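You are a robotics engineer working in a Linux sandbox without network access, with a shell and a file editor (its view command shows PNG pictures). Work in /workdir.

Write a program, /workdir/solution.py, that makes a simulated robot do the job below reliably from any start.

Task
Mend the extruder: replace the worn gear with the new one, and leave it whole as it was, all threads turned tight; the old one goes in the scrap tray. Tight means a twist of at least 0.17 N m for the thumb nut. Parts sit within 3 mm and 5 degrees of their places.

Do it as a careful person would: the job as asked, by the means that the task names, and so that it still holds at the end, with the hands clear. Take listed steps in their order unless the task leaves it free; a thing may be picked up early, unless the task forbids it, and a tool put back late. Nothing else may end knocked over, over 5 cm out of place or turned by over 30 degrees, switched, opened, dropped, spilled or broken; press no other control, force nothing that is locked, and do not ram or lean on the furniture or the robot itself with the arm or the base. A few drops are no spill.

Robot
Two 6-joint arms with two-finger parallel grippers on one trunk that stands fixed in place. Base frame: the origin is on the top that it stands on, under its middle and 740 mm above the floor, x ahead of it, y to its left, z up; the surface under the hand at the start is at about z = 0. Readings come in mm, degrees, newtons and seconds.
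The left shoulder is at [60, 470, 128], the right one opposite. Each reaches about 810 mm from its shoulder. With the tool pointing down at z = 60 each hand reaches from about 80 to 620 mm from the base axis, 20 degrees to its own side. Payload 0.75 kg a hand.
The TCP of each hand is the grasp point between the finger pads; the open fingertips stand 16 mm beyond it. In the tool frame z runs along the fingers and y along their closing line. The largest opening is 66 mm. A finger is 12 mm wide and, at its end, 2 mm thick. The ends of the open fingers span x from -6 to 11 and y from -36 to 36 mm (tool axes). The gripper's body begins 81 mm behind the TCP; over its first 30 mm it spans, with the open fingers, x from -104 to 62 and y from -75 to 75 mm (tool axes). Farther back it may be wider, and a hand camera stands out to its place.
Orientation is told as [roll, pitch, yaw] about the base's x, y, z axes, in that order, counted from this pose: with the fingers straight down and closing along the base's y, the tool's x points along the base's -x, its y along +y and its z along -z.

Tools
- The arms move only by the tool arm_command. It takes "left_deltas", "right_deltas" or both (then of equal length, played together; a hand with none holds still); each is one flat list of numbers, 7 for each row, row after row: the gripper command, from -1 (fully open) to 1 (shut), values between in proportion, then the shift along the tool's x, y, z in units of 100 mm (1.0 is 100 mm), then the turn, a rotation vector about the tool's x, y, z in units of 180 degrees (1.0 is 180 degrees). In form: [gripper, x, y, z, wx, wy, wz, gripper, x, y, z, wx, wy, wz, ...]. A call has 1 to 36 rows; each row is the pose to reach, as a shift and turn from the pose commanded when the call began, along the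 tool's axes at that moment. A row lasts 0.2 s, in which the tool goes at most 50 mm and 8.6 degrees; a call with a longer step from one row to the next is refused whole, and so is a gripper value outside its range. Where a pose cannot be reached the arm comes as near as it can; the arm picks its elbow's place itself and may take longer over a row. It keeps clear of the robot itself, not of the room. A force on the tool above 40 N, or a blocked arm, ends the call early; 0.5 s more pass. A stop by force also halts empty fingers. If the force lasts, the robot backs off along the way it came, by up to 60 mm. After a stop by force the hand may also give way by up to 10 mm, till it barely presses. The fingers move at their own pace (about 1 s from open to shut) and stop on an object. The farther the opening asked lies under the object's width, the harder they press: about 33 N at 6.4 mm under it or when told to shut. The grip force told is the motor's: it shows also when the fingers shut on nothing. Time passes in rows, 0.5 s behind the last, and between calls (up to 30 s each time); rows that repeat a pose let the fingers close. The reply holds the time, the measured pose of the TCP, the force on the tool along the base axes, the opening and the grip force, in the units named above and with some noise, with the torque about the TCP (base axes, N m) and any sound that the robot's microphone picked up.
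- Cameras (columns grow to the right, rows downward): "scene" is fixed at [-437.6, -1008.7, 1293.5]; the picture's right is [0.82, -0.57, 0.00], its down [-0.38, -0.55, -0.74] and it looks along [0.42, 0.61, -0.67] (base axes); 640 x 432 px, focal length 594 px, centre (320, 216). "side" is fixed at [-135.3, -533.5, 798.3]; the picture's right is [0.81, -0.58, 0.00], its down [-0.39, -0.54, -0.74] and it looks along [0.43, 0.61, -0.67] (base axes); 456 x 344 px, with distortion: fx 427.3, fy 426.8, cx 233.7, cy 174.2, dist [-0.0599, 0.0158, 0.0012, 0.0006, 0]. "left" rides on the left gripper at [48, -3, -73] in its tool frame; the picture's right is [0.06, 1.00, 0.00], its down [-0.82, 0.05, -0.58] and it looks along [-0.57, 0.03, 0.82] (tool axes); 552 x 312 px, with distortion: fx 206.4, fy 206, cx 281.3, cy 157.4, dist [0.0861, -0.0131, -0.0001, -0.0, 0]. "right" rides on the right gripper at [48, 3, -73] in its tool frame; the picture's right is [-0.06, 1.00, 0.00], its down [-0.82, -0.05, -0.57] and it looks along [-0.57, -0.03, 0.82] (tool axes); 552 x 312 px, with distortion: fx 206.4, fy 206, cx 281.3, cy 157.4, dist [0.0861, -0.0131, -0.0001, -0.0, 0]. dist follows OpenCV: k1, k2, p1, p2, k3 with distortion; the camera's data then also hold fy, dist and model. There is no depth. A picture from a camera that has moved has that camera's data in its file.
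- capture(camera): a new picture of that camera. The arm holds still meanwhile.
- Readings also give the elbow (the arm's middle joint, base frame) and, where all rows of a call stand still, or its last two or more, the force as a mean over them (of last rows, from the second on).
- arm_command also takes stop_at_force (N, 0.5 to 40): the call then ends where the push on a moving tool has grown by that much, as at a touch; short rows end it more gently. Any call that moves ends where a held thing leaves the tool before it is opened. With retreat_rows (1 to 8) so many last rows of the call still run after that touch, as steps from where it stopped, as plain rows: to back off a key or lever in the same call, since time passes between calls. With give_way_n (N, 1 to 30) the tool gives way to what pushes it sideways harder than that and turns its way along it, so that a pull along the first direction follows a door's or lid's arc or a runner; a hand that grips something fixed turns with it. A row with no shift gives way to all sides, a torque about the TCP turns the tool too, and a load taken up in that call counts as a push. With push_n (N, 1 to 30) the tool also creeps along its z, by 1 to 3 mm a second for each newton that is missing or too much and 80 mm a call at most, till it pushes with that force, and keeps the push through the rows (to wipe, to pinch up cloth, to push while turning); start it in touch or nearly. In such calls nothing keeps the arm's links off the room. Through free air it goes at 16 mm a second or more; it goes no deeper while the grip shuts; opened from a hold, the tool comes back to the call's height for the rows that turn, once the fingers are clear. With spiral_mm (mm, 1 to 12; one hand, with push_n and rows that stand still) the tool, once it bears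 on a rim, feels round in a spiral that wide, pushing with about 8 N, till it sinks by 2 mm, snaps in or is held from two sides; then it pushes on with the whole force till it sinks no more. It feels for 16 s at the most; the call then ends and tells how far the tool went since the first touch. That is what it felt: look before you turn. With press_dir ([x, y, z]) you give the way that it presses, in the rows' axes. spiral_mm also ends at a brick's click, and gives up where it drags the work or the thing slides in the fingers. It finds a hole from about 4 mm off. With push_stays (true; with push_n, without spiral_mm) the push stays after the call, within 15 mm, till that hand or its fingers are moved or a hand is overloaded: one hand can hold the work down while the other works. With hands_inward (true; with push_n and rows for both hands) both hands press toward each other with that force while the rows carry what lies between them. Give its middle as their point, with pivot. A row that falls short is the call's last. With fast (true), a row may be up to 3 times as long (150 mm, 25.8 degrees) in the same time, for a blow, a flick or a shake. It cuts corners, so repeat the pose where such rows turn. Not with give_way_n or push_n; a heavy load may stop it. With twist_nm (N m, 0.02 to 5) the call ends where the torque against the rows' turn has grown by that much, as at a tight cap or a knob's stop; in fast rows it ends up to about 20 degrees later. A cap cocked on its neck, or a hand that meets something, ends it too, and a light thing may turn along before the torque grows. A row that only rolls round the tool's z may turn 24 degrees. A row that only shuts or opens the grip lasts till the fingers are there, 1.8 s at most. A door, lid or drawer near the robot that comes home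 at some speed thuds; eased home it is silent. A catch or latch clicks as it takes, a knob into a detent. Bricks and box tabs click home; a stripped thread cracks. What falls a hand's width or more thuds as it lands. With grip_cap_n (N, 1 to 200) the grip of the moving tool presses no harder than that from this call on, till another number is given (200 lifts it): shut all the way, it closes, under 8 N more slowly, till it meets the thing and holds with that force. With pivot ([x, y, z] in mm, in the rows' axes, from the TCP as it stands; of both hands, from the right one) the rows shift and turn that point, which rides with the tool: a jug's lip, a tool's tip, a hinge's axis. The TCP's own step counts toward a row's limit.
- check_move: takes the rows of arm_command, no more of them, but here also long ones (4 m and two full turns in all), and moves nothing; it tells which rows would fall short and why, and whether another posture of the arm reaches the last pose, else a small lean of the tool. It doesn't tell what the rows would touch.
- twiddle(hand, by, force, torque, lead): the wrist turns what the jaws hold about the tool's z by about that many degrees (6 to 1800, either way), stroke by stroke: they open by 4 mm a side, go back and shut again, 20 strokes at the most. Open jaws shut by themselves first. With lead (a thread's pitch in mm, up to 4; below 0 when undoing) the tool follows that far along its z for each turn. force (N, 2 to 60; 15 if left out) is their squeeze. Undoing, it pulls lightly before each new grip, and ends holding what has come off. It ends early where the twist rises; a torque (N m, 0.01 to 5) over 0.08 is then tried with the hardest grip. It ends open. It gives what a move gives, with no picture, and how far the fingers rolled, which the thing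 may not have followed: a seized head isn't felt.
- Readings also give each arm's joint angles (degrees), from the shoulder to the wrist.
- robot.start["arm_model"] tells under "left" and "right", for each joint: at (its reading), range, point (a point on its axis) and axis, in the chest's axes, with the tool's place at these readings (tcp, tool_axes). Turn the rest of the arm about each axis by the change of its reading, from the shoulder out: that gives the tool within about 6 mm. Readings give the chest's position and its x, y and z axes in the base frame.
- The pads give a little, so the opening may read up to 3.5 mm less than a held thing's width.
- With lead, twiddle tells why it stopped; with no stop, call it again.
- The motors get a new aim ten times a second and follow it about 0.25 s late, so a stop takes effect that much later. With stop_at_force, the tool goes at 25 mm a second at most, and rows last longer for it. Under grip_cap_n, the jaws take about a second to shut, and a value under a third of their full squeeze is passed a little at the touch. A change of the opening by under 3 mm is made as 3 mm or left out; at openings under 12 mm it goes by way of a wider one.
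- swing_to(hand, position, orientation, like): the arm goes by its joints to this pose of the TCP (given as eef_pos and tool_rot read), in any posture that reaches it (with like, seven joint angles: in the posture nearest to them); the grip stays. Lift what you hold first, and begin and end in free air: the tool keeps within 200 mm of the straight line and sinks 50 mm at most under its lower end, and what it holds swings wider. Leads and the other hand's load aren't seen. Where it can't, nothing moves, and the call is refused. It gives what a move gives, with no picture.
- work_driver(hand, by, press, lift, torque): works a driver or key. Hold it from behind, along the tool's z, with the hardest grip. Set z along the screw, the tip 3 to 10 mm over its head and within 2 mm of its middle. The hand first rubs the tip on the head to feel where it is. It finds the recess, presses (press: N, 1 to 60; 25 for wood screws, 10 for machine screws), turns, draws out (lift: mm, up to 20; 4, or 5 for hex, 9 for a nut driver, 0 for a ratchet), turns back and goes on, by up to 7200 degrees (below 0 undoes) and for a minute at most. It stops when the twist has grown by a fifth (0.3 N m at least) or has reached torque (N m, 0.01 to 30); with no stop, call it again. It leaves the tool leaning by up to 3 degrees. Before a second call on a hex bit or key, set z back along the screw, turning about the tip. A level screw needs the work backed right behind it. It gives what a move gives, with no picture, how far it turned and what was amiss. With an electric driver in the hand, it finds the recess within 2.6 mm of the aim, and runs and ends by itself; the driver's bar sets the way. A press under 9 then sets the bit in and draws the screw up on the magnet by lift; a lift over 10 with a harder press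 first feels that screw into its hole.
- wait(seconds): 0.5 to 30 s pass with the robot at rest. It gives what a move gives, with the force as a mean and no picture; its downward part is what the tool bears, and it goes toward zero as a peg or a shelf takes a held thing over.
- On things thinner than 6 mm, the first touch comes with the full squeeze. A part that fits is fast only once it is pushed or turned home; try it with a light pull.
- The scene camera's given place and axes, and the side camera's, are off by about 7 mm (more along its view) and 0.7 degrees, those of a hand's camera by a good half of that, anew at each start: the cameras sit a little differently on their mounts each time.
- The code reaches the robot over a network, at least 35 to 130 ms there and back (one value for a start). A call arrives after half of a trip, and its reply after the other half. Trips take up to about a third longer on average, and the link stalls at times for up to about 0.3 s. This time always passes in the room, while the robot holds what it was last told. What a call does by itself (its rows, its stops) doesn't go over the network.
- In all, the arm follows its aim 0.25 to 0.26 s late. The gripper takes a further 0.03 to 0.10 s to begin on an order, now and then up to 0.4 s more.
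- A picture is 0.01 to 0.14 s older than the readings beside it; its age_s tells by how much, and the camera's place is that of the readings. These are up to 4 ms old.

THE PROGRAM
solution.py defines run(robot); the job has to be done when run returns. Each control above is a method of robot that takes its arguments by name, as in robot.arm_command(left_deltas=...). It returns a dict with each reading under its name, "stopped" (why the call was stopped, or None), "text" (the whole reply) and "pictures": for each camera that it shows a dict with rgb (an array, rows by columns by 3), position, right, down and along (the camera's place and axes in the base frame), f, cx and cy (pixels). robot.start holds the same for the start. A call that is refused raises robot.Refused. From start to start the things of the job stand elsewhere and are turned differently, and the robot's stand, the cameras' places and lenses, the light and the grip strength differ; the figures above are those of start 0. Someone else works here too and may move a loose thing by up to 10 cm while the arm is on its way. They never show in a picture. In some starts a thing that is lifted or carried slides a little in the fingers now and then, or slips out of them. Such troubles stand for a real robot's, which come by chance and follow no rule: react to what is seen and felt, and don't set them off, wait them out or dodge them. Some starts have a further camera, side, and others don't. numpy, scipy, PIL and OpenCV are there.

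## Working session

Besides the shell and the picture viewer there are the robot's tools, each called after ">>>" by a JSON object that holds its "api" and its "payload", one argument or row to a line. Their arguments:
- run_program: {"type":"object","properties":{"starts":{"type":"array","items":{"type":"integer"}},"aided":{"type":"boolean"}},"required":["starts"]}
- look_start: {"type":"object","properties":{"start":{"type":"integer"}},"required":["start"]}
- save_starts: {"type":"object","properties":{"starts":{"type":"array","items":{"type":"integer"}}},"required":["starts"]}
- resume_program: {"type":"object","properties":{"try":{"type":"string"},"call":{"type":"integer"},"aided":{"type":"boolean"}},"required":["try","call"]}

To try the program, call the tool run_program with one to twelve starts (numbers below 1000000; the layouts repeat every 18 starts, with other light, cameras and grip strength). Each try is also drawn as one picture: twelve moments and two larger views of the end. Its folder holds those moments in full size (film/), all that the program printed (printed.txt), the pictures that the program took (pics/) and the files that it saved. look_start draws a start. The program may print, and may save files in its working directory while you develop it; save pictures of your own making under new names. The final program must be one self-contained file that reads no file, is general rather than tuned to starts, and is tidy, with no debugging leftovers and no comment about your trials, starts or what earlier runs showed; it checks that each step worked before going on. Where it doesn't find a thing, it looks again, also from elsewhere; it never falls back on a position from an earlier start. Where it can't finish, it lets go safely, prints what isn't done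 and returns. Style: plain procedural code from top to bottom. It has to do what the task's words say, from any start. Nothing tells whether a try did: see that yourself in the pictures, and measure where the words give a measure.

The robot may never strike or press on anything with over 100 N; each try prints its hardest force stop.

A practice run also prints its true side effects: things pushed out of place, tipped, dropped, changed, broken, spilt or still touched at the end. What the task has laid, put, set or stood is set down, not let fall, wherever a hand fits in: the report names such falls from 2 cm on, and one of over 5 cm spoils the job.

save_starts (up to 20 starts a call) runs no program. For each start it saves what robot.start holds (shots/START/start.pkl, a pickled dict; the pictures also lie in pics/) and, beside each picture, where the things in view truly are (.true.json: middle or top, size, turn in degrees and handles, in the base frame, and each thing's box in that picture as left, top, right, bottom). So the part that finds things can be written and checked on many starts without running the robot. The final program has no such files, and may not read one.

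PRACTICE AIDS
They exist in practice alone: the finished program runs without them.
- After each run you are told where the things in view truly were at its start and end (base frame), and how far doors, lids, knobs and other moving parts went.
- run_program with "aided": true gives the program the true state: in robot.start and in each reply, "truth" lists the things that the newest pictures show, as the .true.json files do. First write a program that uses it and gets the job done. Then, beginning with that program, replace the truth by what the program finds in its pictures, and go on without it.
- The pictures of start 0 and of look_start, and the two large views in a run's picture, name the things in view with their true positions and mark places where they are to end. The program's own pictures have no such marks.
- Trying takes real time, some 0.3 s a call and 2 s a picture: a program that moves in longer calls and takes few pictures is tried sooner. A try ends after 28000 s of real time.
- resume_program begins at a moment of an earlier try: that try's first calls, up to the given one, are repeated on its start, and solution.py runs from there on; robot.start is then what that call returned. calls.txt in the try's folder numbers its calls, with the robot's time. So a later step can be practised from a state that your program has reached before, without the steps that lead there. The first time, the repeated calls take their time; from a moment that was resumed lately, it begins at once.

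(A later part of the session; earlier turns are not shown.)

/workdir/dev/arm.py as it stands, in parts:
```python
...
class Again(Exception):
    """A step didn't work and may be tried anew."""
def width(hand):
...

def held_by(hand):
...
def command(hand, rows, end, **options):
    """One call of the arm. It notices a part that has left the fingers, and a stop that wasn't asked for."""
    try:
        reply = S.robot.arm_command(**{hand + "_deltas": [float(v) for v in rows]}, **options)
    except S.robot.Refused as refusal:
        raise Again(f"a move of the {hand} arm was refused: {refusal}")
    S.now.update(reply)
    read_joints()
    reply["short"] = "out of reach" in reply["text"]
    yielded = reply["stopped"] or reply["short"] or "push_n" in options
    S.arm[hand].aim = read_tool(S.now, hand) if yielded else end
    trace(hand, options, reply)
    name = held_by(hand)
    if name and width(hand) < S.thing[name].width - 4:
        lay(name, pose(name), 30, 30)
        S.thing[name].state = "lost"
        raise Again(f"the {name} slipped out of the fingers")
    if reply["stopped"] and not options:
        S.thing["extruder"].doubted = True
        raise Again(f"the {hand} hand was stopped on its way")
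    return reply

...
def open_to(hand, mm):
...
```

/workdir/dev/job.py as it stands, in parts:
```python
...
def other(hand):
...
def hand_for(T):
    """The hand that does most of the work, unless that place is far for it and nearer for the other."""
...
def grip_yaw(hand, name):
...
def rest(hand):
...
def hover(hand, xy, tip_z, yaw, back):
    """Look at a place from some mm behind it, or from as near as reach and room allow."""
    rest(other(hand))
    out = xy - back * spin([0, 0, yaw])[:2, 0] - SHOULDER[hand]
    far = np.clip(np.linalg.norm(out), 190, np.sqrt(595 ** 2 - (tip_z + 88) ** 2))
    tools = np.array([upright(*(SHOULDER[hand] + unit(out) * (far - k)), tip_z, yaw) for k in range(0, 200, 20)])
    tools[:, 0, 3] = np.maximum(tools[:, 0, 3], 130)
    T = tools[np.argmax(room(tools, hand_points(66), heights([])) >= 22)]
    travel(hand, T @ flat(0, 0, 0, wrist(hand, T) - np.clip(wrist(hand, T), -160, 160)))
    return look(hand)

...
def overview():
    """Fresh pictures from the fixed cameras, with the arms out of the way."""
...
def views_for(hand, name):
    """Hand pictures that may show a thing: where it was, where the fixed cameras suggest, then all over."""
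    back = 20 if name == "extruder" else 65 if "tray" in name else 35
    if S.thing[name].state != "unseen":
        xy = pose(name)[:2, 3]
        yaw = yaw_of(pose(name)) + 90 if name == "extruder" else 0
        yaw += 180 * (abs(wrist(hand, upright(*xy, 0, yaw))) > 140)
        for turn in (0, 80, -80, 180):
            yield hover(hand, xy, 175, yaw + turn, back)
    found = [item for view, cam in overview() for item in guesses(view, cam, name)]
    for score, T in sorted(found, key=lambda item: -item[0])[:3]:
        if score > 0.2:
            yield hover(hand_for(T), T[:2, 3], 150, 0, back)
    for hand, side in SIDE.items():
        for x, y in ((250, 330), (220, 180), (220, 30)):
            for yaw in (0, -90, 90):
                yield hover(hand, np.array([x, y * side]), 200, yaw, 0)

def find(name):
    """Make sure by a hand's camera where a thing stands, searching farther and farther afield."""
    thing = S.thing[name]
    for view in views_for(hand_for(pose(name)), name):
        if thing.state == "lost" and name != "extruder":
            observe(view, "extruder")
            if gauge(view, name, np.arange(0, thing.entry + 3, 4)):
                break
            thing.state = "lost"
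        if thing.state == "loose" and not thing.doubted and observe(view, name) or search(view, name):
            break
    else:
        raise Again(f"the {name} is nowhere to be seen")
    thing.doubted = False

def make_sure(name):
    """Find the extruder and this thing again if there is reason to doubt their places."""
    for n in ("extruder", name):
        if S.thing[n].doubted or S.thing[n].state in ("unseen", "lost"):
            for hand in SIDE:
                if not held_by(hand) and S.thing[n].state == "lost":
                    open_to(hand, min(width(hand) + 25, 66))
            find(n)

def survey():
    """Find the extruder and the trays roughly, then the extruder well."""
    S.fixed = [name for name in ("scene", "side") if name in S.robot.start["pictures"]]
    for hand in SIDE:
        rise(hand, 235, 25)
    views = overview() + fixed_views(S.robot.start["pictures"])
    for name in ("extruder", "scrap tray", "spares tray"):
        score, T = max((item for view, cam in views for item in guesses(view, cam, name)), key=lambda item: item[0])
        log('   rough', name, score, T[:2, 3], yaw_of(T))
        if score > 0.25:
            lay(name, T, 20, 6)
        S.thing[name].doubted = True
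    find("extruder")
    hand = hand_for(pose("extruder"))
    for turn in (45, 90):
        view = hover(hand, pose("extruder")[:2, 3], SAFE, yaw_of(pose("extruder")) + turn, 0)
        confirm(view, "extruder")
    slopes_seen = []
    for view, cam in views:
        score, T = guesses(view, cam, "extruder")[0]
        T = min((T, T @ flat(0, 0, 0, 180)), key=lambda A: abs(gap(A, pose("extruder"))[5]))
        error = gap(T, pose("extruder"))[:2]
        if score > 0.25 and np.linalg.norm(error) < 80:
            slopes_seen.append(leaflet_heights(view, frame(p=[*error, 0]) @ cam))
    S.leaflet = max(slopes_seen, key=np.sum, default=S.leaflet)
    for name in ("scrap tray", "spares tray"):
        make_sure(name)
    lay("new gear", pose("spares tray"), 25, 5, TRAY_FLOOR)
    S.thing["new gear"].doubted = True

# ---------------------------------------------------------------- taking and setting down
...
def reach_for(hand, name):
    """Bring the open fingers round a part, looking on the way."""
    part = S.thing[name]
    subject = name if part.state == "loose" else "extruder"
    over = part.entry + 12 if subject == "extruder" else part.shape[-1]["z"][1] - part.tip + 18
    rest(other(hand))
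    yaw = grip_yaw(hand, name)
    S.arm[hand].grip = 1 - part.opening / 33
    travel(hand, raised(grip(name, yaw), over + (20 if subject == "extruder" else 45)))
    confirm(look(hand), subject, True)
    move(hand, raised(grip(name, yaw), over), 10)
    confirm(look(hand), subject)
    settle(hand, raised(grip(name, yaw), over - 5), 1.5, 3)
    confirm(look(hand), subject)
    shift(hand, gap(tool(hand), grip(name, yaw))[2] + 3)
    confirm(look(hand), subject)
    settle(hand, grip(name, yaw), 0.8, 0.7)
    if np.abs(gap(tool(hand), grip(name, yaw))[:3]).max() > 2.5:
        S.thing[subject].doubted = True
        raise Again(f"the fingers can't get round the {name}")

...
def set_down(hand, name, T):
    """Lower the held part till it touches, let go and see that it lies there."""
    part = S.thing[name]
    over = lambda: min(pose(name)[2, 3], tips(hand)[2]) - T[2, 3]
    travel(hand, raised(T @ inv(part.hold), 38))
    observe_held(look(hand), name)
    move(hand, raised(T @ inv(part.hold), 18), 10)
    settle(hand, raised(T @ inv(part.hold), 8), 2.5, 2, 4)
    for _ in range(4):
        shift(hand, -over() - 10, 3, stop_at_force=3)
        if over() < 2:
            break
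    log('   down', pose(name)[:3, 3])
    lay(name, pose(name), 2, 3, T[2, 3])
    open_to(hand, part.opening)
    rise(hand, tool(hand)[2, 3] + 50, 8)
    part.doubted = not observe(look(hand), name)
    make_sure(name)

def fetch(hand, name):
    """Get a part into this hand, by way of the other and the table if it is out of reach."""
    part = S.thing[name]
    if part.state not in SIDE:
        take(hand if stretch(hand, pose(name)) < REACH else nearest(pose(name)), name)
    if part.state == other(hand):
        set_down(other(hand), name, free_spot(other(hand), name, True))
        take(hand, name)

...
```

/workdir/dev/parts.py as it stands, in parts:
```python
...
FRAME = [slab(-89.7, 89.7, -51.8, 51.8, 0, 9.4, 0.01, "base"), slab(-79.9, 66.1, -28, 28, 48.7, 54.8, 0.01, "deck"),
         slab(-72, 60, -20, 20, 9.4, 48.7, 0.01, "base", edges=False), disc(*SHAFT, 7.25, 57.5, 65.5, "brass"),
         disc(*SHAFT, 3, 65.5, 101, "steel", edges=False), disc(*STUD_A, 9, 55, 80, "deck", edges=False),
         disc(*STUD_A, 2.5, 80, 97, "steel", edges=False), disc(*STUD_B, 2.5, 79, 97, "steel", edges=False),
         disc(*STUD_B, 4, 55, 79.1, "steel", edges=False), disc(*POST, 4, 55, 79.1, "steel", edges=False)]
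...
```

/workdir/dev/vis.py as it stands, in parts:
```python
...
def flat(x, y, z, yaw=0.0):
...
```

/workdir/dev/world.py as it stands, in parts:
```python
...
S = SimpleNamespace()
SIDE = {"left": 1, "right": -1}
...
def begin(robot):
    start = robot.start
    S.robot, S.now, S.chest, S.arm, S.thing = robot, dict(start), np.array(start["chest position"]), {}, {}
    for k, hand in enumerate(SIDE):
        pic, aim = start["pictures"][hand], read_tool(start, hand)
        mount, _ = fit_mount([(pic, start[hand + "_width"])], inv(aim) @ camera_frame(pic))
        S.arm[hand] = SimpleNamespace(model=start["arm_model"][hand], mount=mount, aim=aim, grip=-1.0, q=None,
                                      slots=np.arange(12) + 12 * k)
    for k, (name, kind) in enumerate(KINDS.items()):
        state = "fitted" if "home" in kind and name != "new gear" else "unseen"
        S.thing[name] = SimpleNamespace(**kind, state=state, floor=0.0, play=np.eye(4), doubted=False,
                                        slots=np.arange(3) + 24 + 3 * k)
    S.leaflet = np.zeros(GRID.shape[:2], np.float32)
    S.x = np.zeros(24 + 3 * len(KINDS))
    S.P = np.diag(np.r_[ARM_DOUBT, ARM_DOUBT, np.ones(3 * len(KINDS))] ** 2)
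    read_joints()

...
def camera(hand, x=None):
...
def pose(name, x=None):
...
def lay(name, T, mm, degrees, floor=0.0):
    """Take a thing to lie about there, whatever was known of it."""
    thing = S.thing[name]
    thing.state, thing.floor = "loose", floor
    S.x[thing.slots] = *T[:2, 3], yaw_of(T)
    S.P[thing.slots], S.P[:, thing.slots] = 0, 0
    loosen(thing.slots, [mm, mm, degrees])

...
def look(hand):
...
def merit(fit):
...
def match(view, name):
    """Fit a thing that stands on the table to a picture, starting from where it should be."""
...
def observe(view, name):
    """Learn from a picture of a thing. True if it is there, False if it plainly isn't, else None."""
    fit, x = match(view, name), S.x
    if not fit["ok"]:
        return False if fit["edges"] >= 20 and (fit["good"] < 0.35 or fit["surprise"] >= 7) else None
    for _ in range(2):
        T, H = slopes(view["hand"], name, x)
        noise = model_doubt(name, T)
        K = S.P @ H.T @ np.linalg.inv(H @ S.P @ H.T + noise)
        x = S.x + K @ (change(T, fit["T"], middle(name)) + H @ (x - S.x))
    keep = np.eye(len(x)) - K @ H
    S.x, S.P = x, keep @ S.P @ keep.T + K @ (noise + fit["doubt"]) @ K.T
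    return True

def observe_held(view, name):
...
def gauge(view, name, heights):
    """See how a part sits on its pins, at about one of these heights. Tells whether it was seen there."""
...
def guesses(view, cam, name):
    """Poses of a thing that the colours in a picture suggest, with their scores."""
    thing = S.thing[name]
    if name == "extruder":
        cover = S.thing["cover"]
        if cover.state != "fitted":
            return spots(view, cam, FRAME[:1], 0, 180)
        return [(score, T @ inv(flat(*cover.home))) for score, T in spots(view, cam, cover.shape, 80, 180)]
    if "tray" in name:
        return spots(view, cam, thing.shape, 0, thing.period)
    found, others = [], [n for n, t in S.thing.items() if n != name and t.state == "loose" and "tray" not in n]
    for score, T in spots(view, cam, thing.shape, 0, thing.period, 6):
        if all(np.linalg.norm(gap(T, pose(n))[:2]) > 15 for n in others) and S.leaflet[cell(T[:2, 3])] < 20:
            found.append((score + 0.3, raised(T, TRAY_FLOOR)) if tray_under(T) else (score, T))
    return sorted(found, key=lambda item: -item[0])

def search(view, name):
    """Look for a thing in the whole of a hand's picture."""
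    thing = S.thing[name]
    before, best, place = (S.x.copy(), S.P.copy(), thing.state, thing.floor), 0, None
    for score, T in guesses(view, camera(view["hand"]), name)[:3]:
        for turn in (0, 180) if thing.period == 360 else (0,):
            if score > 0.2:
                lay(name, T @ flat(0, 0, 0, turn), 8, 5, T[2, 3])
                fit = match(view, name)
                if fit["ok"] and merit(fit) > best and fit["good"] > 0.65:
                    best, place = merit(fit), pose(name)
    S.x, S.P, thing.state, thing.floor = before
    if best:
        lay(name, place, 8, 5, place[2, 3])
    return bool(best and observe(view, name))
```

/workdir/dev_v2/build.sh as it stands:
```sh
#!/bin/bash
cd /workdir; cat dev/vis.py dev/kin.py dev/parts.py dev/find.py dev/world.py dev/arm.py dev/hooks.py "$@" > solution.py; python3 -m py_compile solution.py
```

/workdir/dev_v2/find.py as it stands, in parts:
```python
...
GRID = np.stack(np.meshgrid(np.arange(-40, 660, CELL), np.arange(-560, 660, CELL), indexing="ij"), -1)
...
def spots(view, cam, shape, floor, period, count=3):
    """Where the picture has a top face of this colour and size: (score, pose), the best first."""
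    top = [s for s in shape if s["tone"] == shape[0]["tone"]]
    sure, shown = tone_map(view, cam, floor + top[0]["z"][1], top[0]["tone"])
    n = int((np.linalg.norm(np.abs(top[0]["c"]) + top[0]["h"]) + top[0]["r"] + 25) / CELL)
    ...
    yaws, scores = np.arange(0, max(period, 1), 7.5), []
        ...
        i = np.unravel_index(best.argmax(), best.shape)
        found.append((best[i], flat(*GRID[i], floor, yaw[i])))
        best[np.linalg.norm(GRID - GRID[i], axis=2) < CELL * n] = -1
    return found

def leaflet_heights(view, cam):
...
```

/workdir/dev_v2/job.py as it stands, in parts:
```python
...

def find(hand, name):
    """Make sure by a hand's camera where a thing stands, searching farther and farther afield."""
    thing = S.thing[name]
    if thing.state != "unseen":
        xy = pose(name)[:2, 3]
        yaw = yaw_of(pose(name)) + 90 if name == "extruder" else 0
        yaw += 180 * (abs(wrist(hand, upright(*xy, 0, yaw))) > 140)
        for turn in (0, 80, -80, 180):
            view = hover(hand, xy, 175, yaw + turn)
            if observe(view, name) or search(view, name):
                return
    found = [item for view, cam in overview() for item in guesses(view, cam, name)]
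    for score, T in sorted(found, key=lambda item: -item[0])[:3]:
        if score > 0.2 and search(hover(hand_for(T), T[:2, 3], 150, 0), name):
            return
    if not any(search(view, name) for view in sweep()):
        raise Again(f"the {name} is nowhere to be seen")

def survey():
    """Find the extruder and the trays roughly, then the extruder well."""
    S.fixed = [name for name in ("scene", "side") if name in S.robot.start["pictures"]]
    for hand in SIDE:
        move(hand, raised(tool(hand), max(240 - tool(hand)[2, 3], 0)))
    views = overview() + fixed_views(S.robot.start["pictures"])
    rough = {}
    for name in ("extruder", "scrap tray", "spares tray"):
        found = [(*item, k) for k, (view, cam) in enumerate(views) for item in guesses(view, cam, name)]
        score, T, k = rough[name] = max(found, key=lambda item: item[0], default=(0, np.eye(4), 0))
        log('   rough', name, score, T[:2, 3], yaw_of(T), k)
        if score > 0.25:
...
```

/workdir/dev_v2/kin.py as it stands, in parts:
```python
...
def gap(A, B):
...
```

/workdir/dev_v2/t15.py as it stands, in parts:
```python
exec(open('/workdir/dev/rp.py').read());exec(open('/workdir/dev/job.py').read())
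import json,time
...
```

```bash
cd /workdir/dev && cat rp.py show.py && sed -n 1,60p ../runs/020_start14/log.txt | cut -c1-150 && python3 show.py 020:14 14 16 -c 2 -s 1
```

```text
import sys,glob,pickle;sys.path.insert(0,'/workdir/dev')
from mont import mont
for _f in ('vis','kin','parts','find','world','arm'): exec(open(f'/workdir/dev/{_f}.py').read())
np.set_printoptions(suppress=True,linewidth=200,precision=2)
def note(view,name,fit,ok,prior): view.setdefault('fits',[]).append(dict(fit,name=name,ok=ok,d=change(prior,fit['T'],middle(name))))
def log(*a): print(*a)
def files(run,start='*'): return sorted(glob.glob(f'/workdir/runs/{run:03d}_start{start}/v*.pkl'))
def load(f):
    d=pickle.load(open(f,'rb'));a,now=pickle.loads(d['state']);vars(S).update(a);S.now=now
    for n,k in KINDS.items(): vars(S.thing[n]).update(k)
    h=d['hand'];v=dict(make_view(d['pic'],d['mount'],d['width']),hand=h,tag=d['tag'],id=f.split('/')[-2].replace('_start',':').lstrip('0')+':'+str(int(f[-7:-4])),old=d['fits'])
    return v
def get(run,start,k): return load(f'/workdir/runs/{run:03d}_start{start}/v{k:03d}.pkl')
def draw(v,scale=2,crop=(170,30,400,200),fits=None):
    im=cv2.resize(np.ascontiguousarray((255*(v['rgb']/255)**.75).astype(np.uint8)[...,::-1]),None,fx=scale,fy=scale,interpolation=cv2.INTER_CUBIC)
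    for f in (v.get('fits',[]) if fits is None else fits):
        if 'e' in f:
            for p,h in zip(pixels(v['pic'],plane(carry(f['T'],f['e']['P']))),f['hit']): cv2.circle(im,tuple(np.round(((p+.5)*scale-.5)*8).astype(int).tolist()),9,(255,255,0) if h else (255,0,255),-1,cv2.LINE_AA,3)
    if crop: im=np.ascontiguousarray(im[int(crop[1]*scale):int(crop[3]*scale),int(crop[0]*scale):int(crop[2]*scale)])
    cv2.putText(im,v['id']+' '+v['tag'],(3,14),0,.5,(0,255,255),1);return im
def show(ims,c=4): mont(ims,'/workdir/pics/m.png',min(c,len(ims)))
import sys;sys.path.insert(0,'/workdir/dev')
from dbg import *;from mont import mont
import argparse,glob,types
def getv(run,k):
    d=pickle.load(open(glob.glob(f'/workdir/runs/{int(run.split(":")[0]):03d}_start{run.split(":")[1] if ":" in run else "*"}')[0]+f'/v{k:03d}.pkl','rb'));v=make_view(d['pic'],d['mount'],d['width']);v['d']=d;return v
if __name__=='__main__':
    a=argparse.ArgumentParser();a.add_argument('run');a.add_argument('k',type=int,nargs='+');a.add_argument('-c',type=int,default=3);a.add_argument('-s',type=int,default=2);a.add_argument('--crop',type=int,nargs=4,default=(130,0,430,190));a.add_argument('--raw',action='store_true')
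    a=a.parse_args();ims=[]
    for k in a.k:
        v=getv(a.run,k);im=np.ascontiguousarray(overlay(v,[],[] if a.raw else v['d']['fits'],a.s,a.crop));cv2.putText(im,f"{k} {v['d']['tag']}",(3,14),0,.5,(0,255,255),1);ims.append(im)
    mont(ims,'/workdir/pics/m.png',min(a.c,len(ims)))
3.4 l [251.8 329.6 249.5] F [ 5.2 -4.   3.2] Mz 0.03 q6 36 w 66.1   
5.6 r [ 250.9 -328.6  250.3] F [5.8 4.9 6.5] Mz -0.06 q6 37 w 66.1   
   rough extruder 0.7595884411872689 [284.4 -28.4] 105.00000000000001
   rough scrap tray 0.9402198296896037 [ 420.  -302.5] 37.5
   rough spares tray 0.7445908640091099 [325.  267.5] 15.000000000000002
15.4 r [ -1.7 -20.4 174.5] F [ -9.9 -16.9  -8.6] Mz -0.01 q6 -133 w 66.1   
  v1 extruder NO good 0.43 n 101 sur 2.5 d [27.8 -3.1 -0.8 -1.8 -1.2 -4.3]
  v1 extruder ok good 0.95 n 196 sur 3.1 d [22.9 -0.5 -1.4  2.  -0.2 -3.9]
  v1 extruder ok good 0.95 n 196 sur 3.1 d [22.9 -0.5 -1.4  2.  -0.2 -3.9]
25.6 r [ -1.7   0.3 123.1] F [ 8.9 16.6  2.7] Mz -0.04 q6 87 w 66.1   
  v2 extruder ok good 0.89 n 310 sur 2.5 d [-0.5 -2.5  0.1 -0.3 -0.1  0.1]
28.4 r [  0.1   1.8 122.9] F [ 9.9 16.2  2. ] Mz -0.02 q6 42 w 66.1   
  v3 extruder ok good 0.90 n 233 sur 0.8 d [-0.   0.   0.2 -0.1 -0.1  0. ]
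32.0 r [  1.5  -0.  124.1] F [ 0.9  2.3 -5.7] Mz 0.02 q6 42 w 66.1   
35.0 r [264.4  -7.2 172.4] F [10.2  5.7  1.1] Mz 0.02 q6 26 w 66.1   
  v4 scrap tray ok good 0.98 n 98 sur 1.1 d [ 1.3  0.3 -0.9  0.1 -0.3 -1.2]
  v4 scrap tray ok good 0.98 n 98 sur 1.1 d [ 1.3  0.3 -0.9  0.1 -0.3 -1.2]
37.6 r [ 264.3 -116.3  249.2] F [7.1 4.3 4.3] Mz 0.02 q6 32 w 66.1   
39.6 l [-309.9   49.1  179.1] F [-0.1 -0.8  4.8] Mz -0.04 q6 45 w 66.1   
  v5 spares tray ok good 0.56 n 49 sur 1.3 d [-0.4 -1.3  1.3  1.1 -0.7  2.1]
43.8 l [-235.2   83.3  175.6] F [-5.8  6.6 -4.4] Mz 0.0 q6 126 w 66.1   
  v6 spares tray ok good 0.85 n 79 sur 2.4 d [-4.6 -5.1  5.   1.8 -1.  -4.3]
  v6 spares tray ok good 0.85 n 79 sur 2.4 d [-4.6 -5.1  5.   1.8 -1.  -4.3]
== survey_ 43.8
47.7 l [-369.9   55.7  250.1] F [ 5.3 -4.2  4.1] Mz 0.02 q6 36 w 66.1   
51.2 r [-23.5   0.1 134.1] F [ -6.8 -16.1  -5.9] Mz 0.02 q6 44 w 38.8   
  v7 extruder ok good 0.89 n 202 sur 0.9 d [-0.1  0.7  0.   0.   0.1  0. ]
52.8 r [-26.    1.6 119.4] F [2.2 3.  5.3] Mz 0.01 q6 44 w 38.8   
  v8 extruder ok good 0.87 n 201 sur 0.6 d [-0.1  0.1 -0.   0.  -0.   0. ]
54.2 r [-24.2   0.4 110.8] F [1.7 2.3 5.7] Mz 0.01 q6 44 w 38.8   
  v9 extruder ok good 0.86 n 214 sur 0.8 d [-0.   0.  -0.2  0.   0.   0. ]
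56.1 r [-24.6   0.6  95.9] F [2.2 2.8 4.7] Mz -0.04 q6 44 w 38.8   
  v10 extruder ok good 0.79 n 284 sur 0.9 d [ 0.1 -0.2  0.1 -0.  -0.  -0. ]
57.6 r [-24.5   0.5  92.8] F [2.6 2.8 5.2] Mz 0.0 q6 44 w 38.8   
58.6 r [-25.   -0.2  90.7] F [ -5.7 -10.4   0.1] Mz -0.01 q6 44 w 26.9   
60.8 r [-24.5  -0.8  98.7] F [-4.4 -8.2 -6. ] Mz 0.04 q6 44 w 26.9   ['heard: pop']
62.4 r [-22.7  -2.3 105.1] F [-4.8 -9.7 -5.7] Mz 0.0 q6 44 w 26.9   
63.6 r [-22.6  -2.2 113.4] F [-2.9 -7.8 -6.4] Mz 0.01 q6 44 w 26.9   
  v11 knob ok good 0.87 n 58 sur 1.3 d [ 0.   0.7 -0.4 -2.1  0.  -0. ]
   hold [-0.  -0.   0.4] [-0.   2.1  0. ]
   spot knob [160.  -72.5] wrist 14.121000476387565 clear 30.0 cost 144.1877966617978
66.2 r [-23.1  -2.3 119.1] F [-4.3 -7.2 -6.4] Mz -0.02 q6 44 w 26.9   
70.4 r [  -6.2 -135.8   32.9] F [ 2.9  9.3 -3.3] Mz 0.03 q6 -18 w 26.9   
  v12 knob ok good 0.90 n 61 sur 1.4 d [ 0.   0.7 -0.3 -2.2  0.  -0. ]
   hold [-0.  -0.   0.3] [-0.   2.2  0. ]
71.9 r [  -8.4 -134.9   23. ] F [0.2 4.1 4.4] Mz 0.01 q6 -18 w 26.9   
73.1 r [  -7.5 -138.    13.6] F [0.3 2.4 5.1] Mz 0.03 q6 -19 w 26.9   
74.3 r [  -6.6 -137.6    9.5] F [1.2 2.7 4.7] Mz -0.08 q6 -19 w 26.9   
76.0 r [  -6.7 -137.3    1.3] F [0.7 1.8 0.1] Mz -0.02 q6 -19 w 26.9 {'stop_at_force': 3} stopped in row 5 (right hand): the force on the tool changed
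   down [160.  -72.1   0.5]
77.0 r [  -6.4 -137.8    1.3] F [-0.1  1.1  0.7] Mz 0.02 q6 -19 w 38.8   
79.2 r [  -4.  -139.8   46.4] F [-0.8 -0.3 -7.2] Mz 0.01 q6 -19 w 38.8   
80.3 r [  -3.9 -140.    55. ] F [-0.1 -0.2 -7.1] Mz 0.03 q6 -19 w 38.8   
  v13 knob ok good 0.96 n 64 sur 0.3 d [-0.1  0.2 -0.2 -0.2 -0.2  0. ]
== take_off_knob 80.3
83.0 r [  -5.9 -139.4  127.8] F [-0.9 -1.4 -8. ] Mz 0.0 q6 -19 w 38.8   
86.7 r [ 266.1 -118.2  243.5] F [-0.6  0.  -7.2] Mz -0.01 q6 31 w 38.8   
90.2 l [-66.3  -0.9 132.3] F [-6.7 13.5 -4.5] Mz -0.02 q6 78 w 36.0   
  v14 extruder NO good 0.10 n 23 sur 2.5 d [ 2.  18.3  0.3  0.3 -0.3  5.9]
!! the extruder is not where it was
```

View /workdir/pics/m.png

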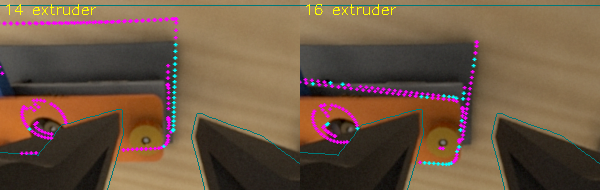

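```bash
cd /workdir && awk '/== scrap_worngear/,/== put_on_newgear/' runs/020_start4/log.txt | cut -c1-160 | tail -n 42; echo; awk '/== put_on_cover/,/== put_on_nutA/' runs/020_start4/log.txt | cut -c1-175 | tail -n 92
```

```text
  v85 extruder ok good 0.81 n 92 sur 1.5 d [-1.7  0.3  0.7  0.1 -0.  -0. ]
   phase 4.064539421874488 0.6419282392382231
578.2 l [  8.1   0.  103.8] F [ 0.7 -0.5  4.8] Mz 0.03 q6 -44 w 12.0   
579.4 l [ 5.6  0.2 96.2] F [ 2.3 -1.2  3.8] Mz 0.01 q6 -44 w 12.0   
580.5 l [ 5.3 -0.3 91.6] F [-0.3  1.9  2.5] Mz -0.04 q6 -44 w 12.0   
581.7 l [ 5.6 -0.4 88.3] F [ 6.7 -9.   0.9] Mz -0.06 q6 -44 w 12.0   
582.8 l [ 4.7 -1.2 88.9] F [-1.8  2.5 -5.5] Mz -0.01 q6 -44 w 12.0   
  v86 new gear ok good 0.76 n 62 sur 0.3 d [ 0.1 -0.1  0.1  0.1  0.1 -0. ]
   hold [-0.1 -0.1 -0.1] [-0.1  0.2  0. ]
  v86 extruder ok good 0.66 n 87 sur 0.9 d [-0.2 -0.2  0.1  0.1 -0.  -0. ]
584.3 l [ 7.   0.1 87.5] F [  6.6 -11.3   1.3] Mz -0.01 q6 -44 w 12.0   
585.5 l [ 5.8 -1.3 87.1] F [-0.1  0.1 -2.1] Mz 0.01 q6 -44 w 12.0   
586.6 l [ 6.4 -0.5 85.9] F [ 5.9 -9.6  0.9] Mz 0.0 q6 -44 w 12.0   
587.8 l [ 6.5 -0.5 86.1] F [ 2.9 -3.5 -2.6] Mz 0.02 q6 -44 w 12.0   
588.9 l [ 5.5  0.6 86.4] F [ 5.  -8.8 -2.2] Mz 0.03 q6 -44 w 12.0   
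590.2 l [ 5.5  0.6 86.7] F [ 3.6 -5.5 -2.9] Mz 0.0 q6 -44 w 12.0   
591.4 l [ 5.8 -0.  85.9] F [  9.1 -13.7   2.2] Mz 0.02 q6 -44 w 12.0   
592.6 l [ 5.8 -0.  86.1] F [ 4.  -7.4 -3.2] Mz -0.01 q6 -44 w 12.0   
  v87 new gear ok good 0.74 n 60 sur 0.3 d [ 0.1 -0.   0.2  0.2  0.2 -0. ]
   hold [-0.1  0.  -0.2] [-0.1  0.3  0. ]
  v87 extruder ok good 0.62 n 81 sur 0.2 d [ 0.  0.  0.  0. -0. -0.]
594.0 l [ 5.9  0.6 85.8] F [-1.   2.  -0.6] Mz 0.02 q6 -44 w 12.0   
   at [-0.2  0.5 19.6]
595.2 l [ 5.9  0.6 85.7] F [  6.9 -10.2   8.2] Mz -0.04 q6 -44 w 12.0   
   at [-0.1  0.6 19.5]
596.4 l [ 6.   0.6 85.7] F [ 0.6 -1.1  4.8] Mz -0.02 q6 -44 w 12.0   
   at [-0.1  0.6 19.5]
597.5 l [ 6.   0.6 85.7] F [-1.4  3.2  3.5] Mz -0.01 q6 -44 w 12.0   
   at [-0.1  0.6 19.5]
   stalled [-0.1  0.6 19.5]
  v88 snap ok good 0.00 n 0 sur 0.0 d [0. 0. 0. 0. 0. 0.]
604.7 l [ 8.2 -0.5 65.7] F [-2.3  3.6 -1.2] Mz 0.03 q6 -44 w 12.0 {'push_n': 6, 'spiral_mm': 3} stopped in row 8 (left hand): it sank and bears again, or is hel
606.9 l [ 8.6 -0.  65.5] F [ 0.3 -0.2  4.9] Mz 0.01 q6 -44 w 12.0 {'push_n': 4}  
   seat [ 2.7  0.1 -0.7]
607.8 l [ 8.8  0.5 64.8] F [ 2.7 -5.   2.5] Mz -0.01 q6 -44 w 30.0   
610.2 l [  6.5  -1.9 113.4] F [ 1.2 -0.9 -6.5] Mz -0.04 q6 -44 w 30.0   
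611.3 l [  7.   -1.6 128. ] F [ 0.9 -0.7 -6.7] Mz -0.03 q6 -43 w 30.0   
612.5 l [  6.8  -0.8 128.5] F [ 0.6 -1.3 -6. ] Mz 0.02 q6 -43 w 66.0   
  v89 extruder ok good 0.94 n 160 sur 2.2 d [ 2.4 -0.2 -0.1  0.  -0.  -0. ]
  v89 new gear ok good 0.95 n 84 sur 1.2 d [ 0.6  0.1 -1.1  0.7  0.5  0. ]
   play [ 0.5  0.2 -1.1] [0.7 0.5 0. ]
== put_on_newgear 612.5

813.2 l [-66.6   1.   88.7] F [ 1.8 -4.2 -4.9] Mz 0.02 q6 135 w 36.2   
814.4 l [-65.5   0.9  89.3] F [ 3.9 -5.5 -3.5] Mz -0.06 q6 135 w 36.2   
815.5 l [-66.3   0.2  89.5] F [ 7.6 -9.3 -1.1] Mz 0.01 q6 135 w 36.2   
816.5 l [-66.4   0.4  89.5] F [ 8.5 -9.7  0.6] Mz 0.01 q6 135 w 22.2   
820.0 l [-66.6   0.   89.1] F [ 6.4 -8.7  0.7] Mz 0.02 q6 -134 w 22.2 {'twist_nm': 0.15}  
821.0 l [-66.7   0.1  89.1] F [ 6.3 -8.3  0.3] Mz 0.01 q6 -134 w 36.2   
824.2 l [-67.5  -1.   88.4] F [ 6.1 -6.7  0.7] Mz 0.01 q6 136 w 36.2   
  v122 extruder ok good 1.00 n 64 sur 0.7 d [-0.2 -0.1 -0.1 -0.   0.   0.2]
  v122 nut A ok good 0.79 n 38 sur 0.4 d [-0.2  0.1 -0.6 -0.   0.   0. ]
   play [-0.2  0.1  1.5] [-0.  0.  0.]
825.5 l [-66.9  -0.5  88.7] F [ 1.5 -0.6 -3.1] Mz -0.03 q6 136 w 36.2   
826.7 l [-65.4   1.2  89.1] F [ 3.8 -5.6 -3.2] Mz -0.04 q6 136 w 36.2   
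827.8 l [-66.7  -0.3  89.3] F [ 1.2 -1.  -3. ] Mz -0.05 q6 136 w 36.2   
828.8 l [-67.1  -0.   89.5] F [ 2.6 -2.6 -0.5] Mz -0.03 q6 136 w 22.4   
836.4 l [-66.7  -1.9  89.1] F [ 1.9 -1.9  0.6] Mz 0.08 q6 -134 w 22.4 {'twist_nm': 0.15}  
837.3 l [-66.2  -1.4  89.2] F [ 2.  -2.1 -3.7] Mz 0.03 q6 -134 w 36.2   
840.5 l [-66.6  -1.4  89.7] F [ 3.7 -3.2 -1.3] Mz 0.02 q6 136 w 36.2   
  v123 extruder ok good 0.98 n 65 sur 1.5 d [-0.5 -0.3 -0.2  0.   0.   0.6]
  v123 nut A ok good 0.78 n 36 sur 0.3 d [-0.1  0.1  0.1 -0.1  0.   0. ]
   play [-0.1  0.1  0.9] [-0.1  0.   0. ]
841.8 l [-66.2  -0.1  90. ] F [ 1.1 -2.6 -0.2] Mz 0.0 q6 136 w 22.2   
849.0 l [-66.4   0.   89.7] F [ 6.9 -7.4  0.3] Mz 0.05 q6 -133 w 22.2 {'twist_nm': 0.15}  
849.9 l [-65.8  -0.4  89.7] F [ 5.3 -5.7 -1. ] Mz -0.04 q6 -134 w 36.2   
853.1 l [-65.4  -0.1  90.2] F [ 1.9 -2.7 -0.8] Mz 0.01 q6 136 w 36.2   
  v124 extruder ok good 1.00 n 65 sur 0.5 d [ 0.3 -0.1  0.   0.   0.  -0. ]
  v124 nut A ok good 0.73 n 32 sur 0.2 d [-0.   0.1  0.3  0.   0.   0. ]
   play [-0.   0.1  0.6] [0. 0. 0.]
854.2 l [-65.7   0.   90.3] F [ 2.  -2.2  0.3] Mz -0.04 q6 136 w 22.2   
857.2 l [-66.2  -1.   90.1] F [ 2.8 -3.   0.4] Mz -0.24 q6 65 w 22.2 {'twist_nm': 0.15} stopped in row 9 (left hand): the torque grew by the amount asked; the commanded pose i
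858.2 l [-66.2  -1.1  90. ] F [ 2.4 -2.9  1. ] Mz -0.08 q6 66 w 36.2   
859.5 l [-66.4  -1.5  90.1] F [-1.2  1.3 -1.6] Mz 0.01 q6 136 w 36.2   
  v125 extruder ok good 1.00 n 65 sur 0.6 d [ 0.1 -0.2  0.1  0.   0.   0. ]
  v125 nut A ok good 0.70 n 30 sur 0.3 d [-0.1  0.1  0.5 -0.   0.   0. ]
   play [-0.1  0.   0.5] [-0.  0.  0.]
860.9 l [-65.8  -0.   90.1] F [ 3.6 -5.   1.9] Mz 0.05 q6 136 w 36.2   
861.9 l [-65.8   0.1  90. ] F [ 2.3 -3.4  2.1] Mz -0.01 q6 136 w 22.6   
862.6 l [-65.5   0.1  90. ] F [ 3.3 -5.1  1.9] Mz 0.14 q6 134 w 22.4   
864.9 l [-65.2   0.2  90. ] F [-1.6  0.  -0.1] Mz 0.17 q6 131 w 22.4   
867.2 l [-65.2   0.2  90.1] F [-1.1 -0.8 -0.7] Mz 0.27 q6 128 w 22.2   
869.6 l [-65.1   0.1  90. ] F [ 3.9 -5.9  4.9] Mz 0.27 q6 124 w 22.2   
871.9 l [-65.2   0.1  90.1] F [-1.7  0.8 -0.1] Mz 0.33 q6 121 w 22.2   
   felt [0.06, 0.13, 0.14, 0.2, 0.23]
874.4 l [-65.3  -0.   90. ] F [ 0.9 -1.6  0.1] Mz 0.0 q6 119 w 36.2   
875.1 l [-65.7   0.3  90. ] F [ 1.1 -1.   1.9] Mz 0.02 q6 136 w 36.2   
  v126 extruder ok good 1.00 n 65 sur 0.7 d [-0.3  0.3  0.1  0.   0.  -0. ]
  v126 nut A ok good 0.75 n 33 sur 0.2 d [-0.1  0.1  0.1 -0.  -0.   0. ]
   play [-0.1  0.1  0.6] [-0. -0.  0.]
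876.3 l [-65.3   0.   90. ] F [ 2.4 -3.2  2.3] Mz -0.05 q6 136 w 22.8   
877.0 l [-65.3   0.   90. ] F [-1.2 -0.7  0.4] Mz 0.21 q6 134 w 22.8   
879.4 l [-65.2  -0.2  90. ] F [ 0.5 -2.1  1.5] Mz 0.13 q6 130 w 22.6   
881.7 l [-64.5  -0.3  90. ] F [ 0.2 -2.1  2. ] Mz 0.13 q6 127 w 22.4   
884.0 l [-64.4  -0.4  89.9] F [ 0.1 -3.4  2.7] Mz 0.16 q6 124 w 22.2   
886.3 l [-64.4  -0.4  90. ] F [ 0.2 -2.  -0.6] Mz 0.28 q6 120 w 22.2   
   felt [0.2, 0.08, 0.06, 0.15, 0.2]
888.8 l [-65.3   0.   89.9] F [ 3.  -3.1  1.8] Mz -0.02 q6 119 w 36.2   
889.5 l [-65.    0.1  89.9] F [ 2.  -3.5  1.1] Mz -0.04 q6 136 w 36.2   
  v127 extruder ok good 1.00 n 66 sur 0.6 d [ 0.  -0.   0.1  0.   0.  -0.1]
  v127 nut A ok good 0.75 n 33 sur 0.5 d [-0.3  0.  -0.2  0.  -0.1  0. ]
   play [-0.3  0.   0.4] [ 0.  -0.1  0. ]
890.9 l [-65.6  -0.2  89.6] F [ 5.4 -6.9  1.4] Mz -0.08 q6 136 w 36.2   
892.2 l [-66.2  -0.6  89.6] F [-1.4  0.6  0. ] Mz -0.04 q6 136 w 22.8   
892.9 l [-66.5  -0.6  89.7] F [-1.4 -0.8  0.9] Mz 0.28 q6 134 w 22.8   
895.2 l [-67.1  -0.5  89.6] F [ 0.6 -2.4  0.8] Mz 0.24 q6 131 w 22.8   
897.6 l [-67.2  -0.5  89.6] F [ 2.7 -4.4  1.3] Mz 0.23 q6 127 w 22.6   
899.9 l [-67.4  -0.5  89.6] F [ 3.7 -4.3  2.4] Mz 0.14 q6 123 w 22.4   
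902.1 l [-68.   -0.4  89.6] F [-2.9  3.2  0.6] Mz 0.21 q6 120 w 22.4   
   felt [0.25, 0.17, 0.21, 0.12, 0.18]
904.6 l [-68.1  -0.5  89.6] F [-0.8 -0.2 -0.6] Mz 0.02 q6 118 w 36.2   
905.4 l [-68.1  -0.1  89.6] F [ 3.8 -3.8  1.1] Mz -0.03 q6 136 w 36.2   
  v128 extruder ok good 1.00 n 63 sur 0.9 d [-0.3 -0.4 -0.1  0.   0.   0.2]
  v128 nut A ok good 0.76 n 32 sur 0.2 d [-0.1  0.1 -0.  -0.   0.   0. ]
   play [-0.1  0.1  0.3] [-0.  0.  0.]
906.8 l [-67.1   0.3  89.6] F [-3.3  4.4 -2.9] Mz -0.05 q6 136 w 36.2   
907.9 l [-64.9  -0.9  89.9] F [ 1.9 -1.8 -0.3] Mz -0.01 q6 137 w 36.2   
909.1 l [-64.8  -0.8  89.9] F [ 5.  -6.9  1.8] Mz -0.02 q6 136 w 36.2   
910.3 l [-64.9  -0.8  89.8] F [ 5.6 -7.3  1.2] Mz 0.02 q6 136 w 36.2   
911.4 l [-66.1   0.3  89.4] F [ 7.3 -8.9  0.8] Mz 0.03 q6 136 w 36.2   
912.4 l [-65.9  -0.1  89.3] F [ 6.8 -8.7  1.3] Mz -0.02 q6 136 w 22.8   
913.1 l [-65.9  -0.1  89.3] F [ 4.4 -7.7  0.3] Mz 0.36 q6 135 w 22.8   
915.5 l [-65.9  -0.2  89.2] F [ 6.5 -8.9  0.8] Mz 0.25 q6 130 w 22.8   
917.8 l [-66.   -0.2  89.3] F [ 5.  -6.2 -0.2] Mz 0.25 q6 127 w 22.6   
920.1 l [-66.1  -0.2  89.3] F [ 4.8 -7.7  0.5] Mz 0.16 q6 123 w 22.6   
922.4 l [-66.2  -0.2  89.3] F [ 5.9 -8.6  0. ] Mz 0.08 q6 119 w 22.4   
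   felt [0.26, 0.17, 0.19, 0.11, 0.07]
924.9 l [-67.1   0.8  88.7] F [ 6.6 -8.7  0.9] Mz 0.0 q6 118 w 36.2   
926.6 l [-69.6  -1.8 121.2] F [ 1.1 -1.4 -6.5] Mz 0.03 q6 118 w 36.2   
927.6 l [-68.9  -0.8 128.1] F [ 1.5  0.2 -7.2] Mz 0.06 q6 118 w 36.2   
928.8 l [-69.3  -0.7 130.2] F [-0.3 -1.2 -3.4] Mz 0.03 q6 118 w 66.0   
  v129 extruder ok good 1.00 n 81 sur 0.8 d [ 0.5 -0.   0.1  0.  -0.  -0.1]
  v129 nut A ok good 0.92 n 24 sur 0.3 d [-0.1 -0.   0.5  0.   0.  -0. ]
   play [-0.1 -0.   0.5] [ 0.  0. -0.]
== put_on_nutA 928.8
```

```bash
cd /workdir && python3 - <<'E'
def sub(p,a,b,n=1):
    s=open(p).read(); assert s.count(a)>=1,(p,a); 
    if n==1: assert s.count(a)==1,(p,a,s.count(a))
    open(p,'w').write(s.replace(a,b))
sub('dev/find.py','''        found.append((best[i], flat(*GRID[i], floor, yaw[i])))
''','''        found.append((best[i], flat(*GRID[i], floor, yaw[i])))
        if period == 360:
            found.append((best[i], found[-1][1] @ flat(*2 * top[0]["c"], 0, 180)))
''')
sub('dev/find.py','''"""Where the picture has a top face of this colour and size: (score, pose), the best first."""''','''"""Where the picture has a top face of this colour and size: (score, pose), the best first, either way round."""''')
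w='dev/world.py'
sub(w,'doubted=False,','seen_by=set(),')
sub(w,'thing.state, thing.floor = "loose", floor','thing.state, thing.floor, thing.seen_by = "loose", floor, set()')
sub(w,'''    S.x, S.P = x, keep @ S.P @ keep.T + K @ (noise + fit["doubt"]) @ K.T
''','''    S.x, S.P = x, keep @ S.P @ keep.T + K @ (noise + fit["doubt"]) @ K.T
    S.thing[name].seen_by.add(view["hand"])
''')
sub(w,'spots(view, cam, FRAME[:1], 0, 180)','spots(view, cam, FRAME[:1], 0, 360)')
sub(w,'spots(view, cam, cover.shape, 80, 180)','spots(view, cam, cover.shape, 80, 360)')
sub(w,'''    for score, T in guesses(view, camera(view["hand"]), name)[:3]:
        for turn in (0, 180) if thing.period == 360 else (0,):
            if score > 0.2:
                lay(name, T @ flat(0, 0, 0, turn), 8, 5, T[2, 3])
                fit = match(view, name)
                if fit["ok"] and merit(fit) > best and fit["good"] > 0.65:
                    best, place = merit(fit), pose(name)
''','''    for score, T in guesses(view, camera(view["hand"]), name)[:6 if thing.period == 360 else 3]:
        if score > 0.2:
            lay(name, T, 8, 5, T[2, 3])
            fit = match(view, name)
            if fit["ok"] and merit(fit) > best and fit["good"] > 0.65:
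                best, place = merit(fit), pose(name)
''')
sub('dev/arm.py','S.thing["extruder"].doubted = True','S.thing["extruder"].seen_by.clear()')
j='dev/job.py'
sub(j,'''    found = [item for view, cam in overview() for item in guesses(view, cam, name)]
    for score, T in sorted(found, key=lambda item: -item[0])[:3]:
        if score > 0.2:
            yield hover(hand_for(T), T[:2, 3], 150, 0, back)
''','''    found, visited = [item for view, cam in overview() for item in guesses(view, cam, name)], []
    for score, T in sorted(found, key=lambda item: -item[0]):
        if score > 0.2 and len(visited) < 3 and all(np.linalg.norm(gap(T, A)[:2]) > 50 for A in visited):
            visited.append(T)
            yield hover(hand_for(T), T[:2, 3], 150, 0, back)
''')
s=open(j).read()
a=s.index('def find(name):'); b=s.index('def survey():')
s=s[:a]+'''def find(hand, name):
    """Make sure by a hand's camera where a thing stands, searching farther and farther afield."""
    thing = S.thing[name]
    for view in views_for(hand, name):
        if thing.state == "lost":
            observe(view, "extruder")
            if gauge(view, name, np.arange(0, thing.entry + 3, 4)):
                return
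            thing.state = "lost"
        if thing.seen_by and observe(view, name) or search(view, name):
            return
    raise Again(f"the {name} is nowhere to be seen")

def make_sure(name):
    """Find the extruder and this thing again if there is reason to doubt their places."""
    for n in ("extruder", name):
        thing = S.thing[n]
        if thing.state in ("unseen", "lost", "loose") and not thing.seen_by:
            for hand in SIDE:
                if not held_by(hand) and thing.state == "lost":
                    open_to(hand, min(width(hand) + 25, 66))
            find(hand_for(pose(n)), n)

def get_to_know(hand, name):
    """Each arm has errors of its own, so a thing that only the other hand has seen gets a look from afar."""
    if hand not in S.thing[name].seen_by:
        find(hand, name)

'''+s[b:]
open(j,'w').write(s)
sub(j,'''        S.thing[name].doubted = True
    find("extruder")
''','''    make_sure("extruder")
''')
sub(j,'''        score, T = guesses(view, cam, "extruder")[0]
        T = min((T, T @ flat(0, 0, 0, 180)), key=lambda A: abs(gap(A, pose("extruder"))[5]))
''','''        score, T = min(guesses(view, cam, "extruder")[:2], key=lambda item: abs(gap(item[1], pose("extruder"))[5]))
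''')
sub(j,'''    S.thing["new gear"].doubted = True
''','')
sub(j,'''        S.thing[name].doubted = True
        raise Again(f"the {name} is not where''','''        S.thing[name].seen_by.clear()
        raise Again(f"the {name} is not where''')
sub(j,'''    rest(other(hand))
    yaw = grip_yaw(hand, name)''','''    rest(other(hand))
    get_to_know(hand, subject)
    yaw = grip_yaw(hand, name)''')
sub(j,'S.thing[subject].doubted = True','S.thing[subject].seen_by.clear()')
sub(j,'''    part.doubted = not observe(look(hand), name)
''','''    observe(look(hand), name)
''')
sub(j,'''    make_sure(name)
    if part.state == "perched" and "nut" in name:''','''    make_sure(name)
    get_to_know(hand, "extruder")
    if part.state == "perched" and "nut" in name:''')
sub(j,'''        fetch(hand, name)
        T = flat(*pose("scrap tray")''','''        get_to_know(hand, "scrap tray")
        fetch(hand, name)
        T = flat(*pose("scrap tray")''')
E
grep -n doubted dev/*.py; dev/build.sh dev/job.py
```

```text
(no output)
```

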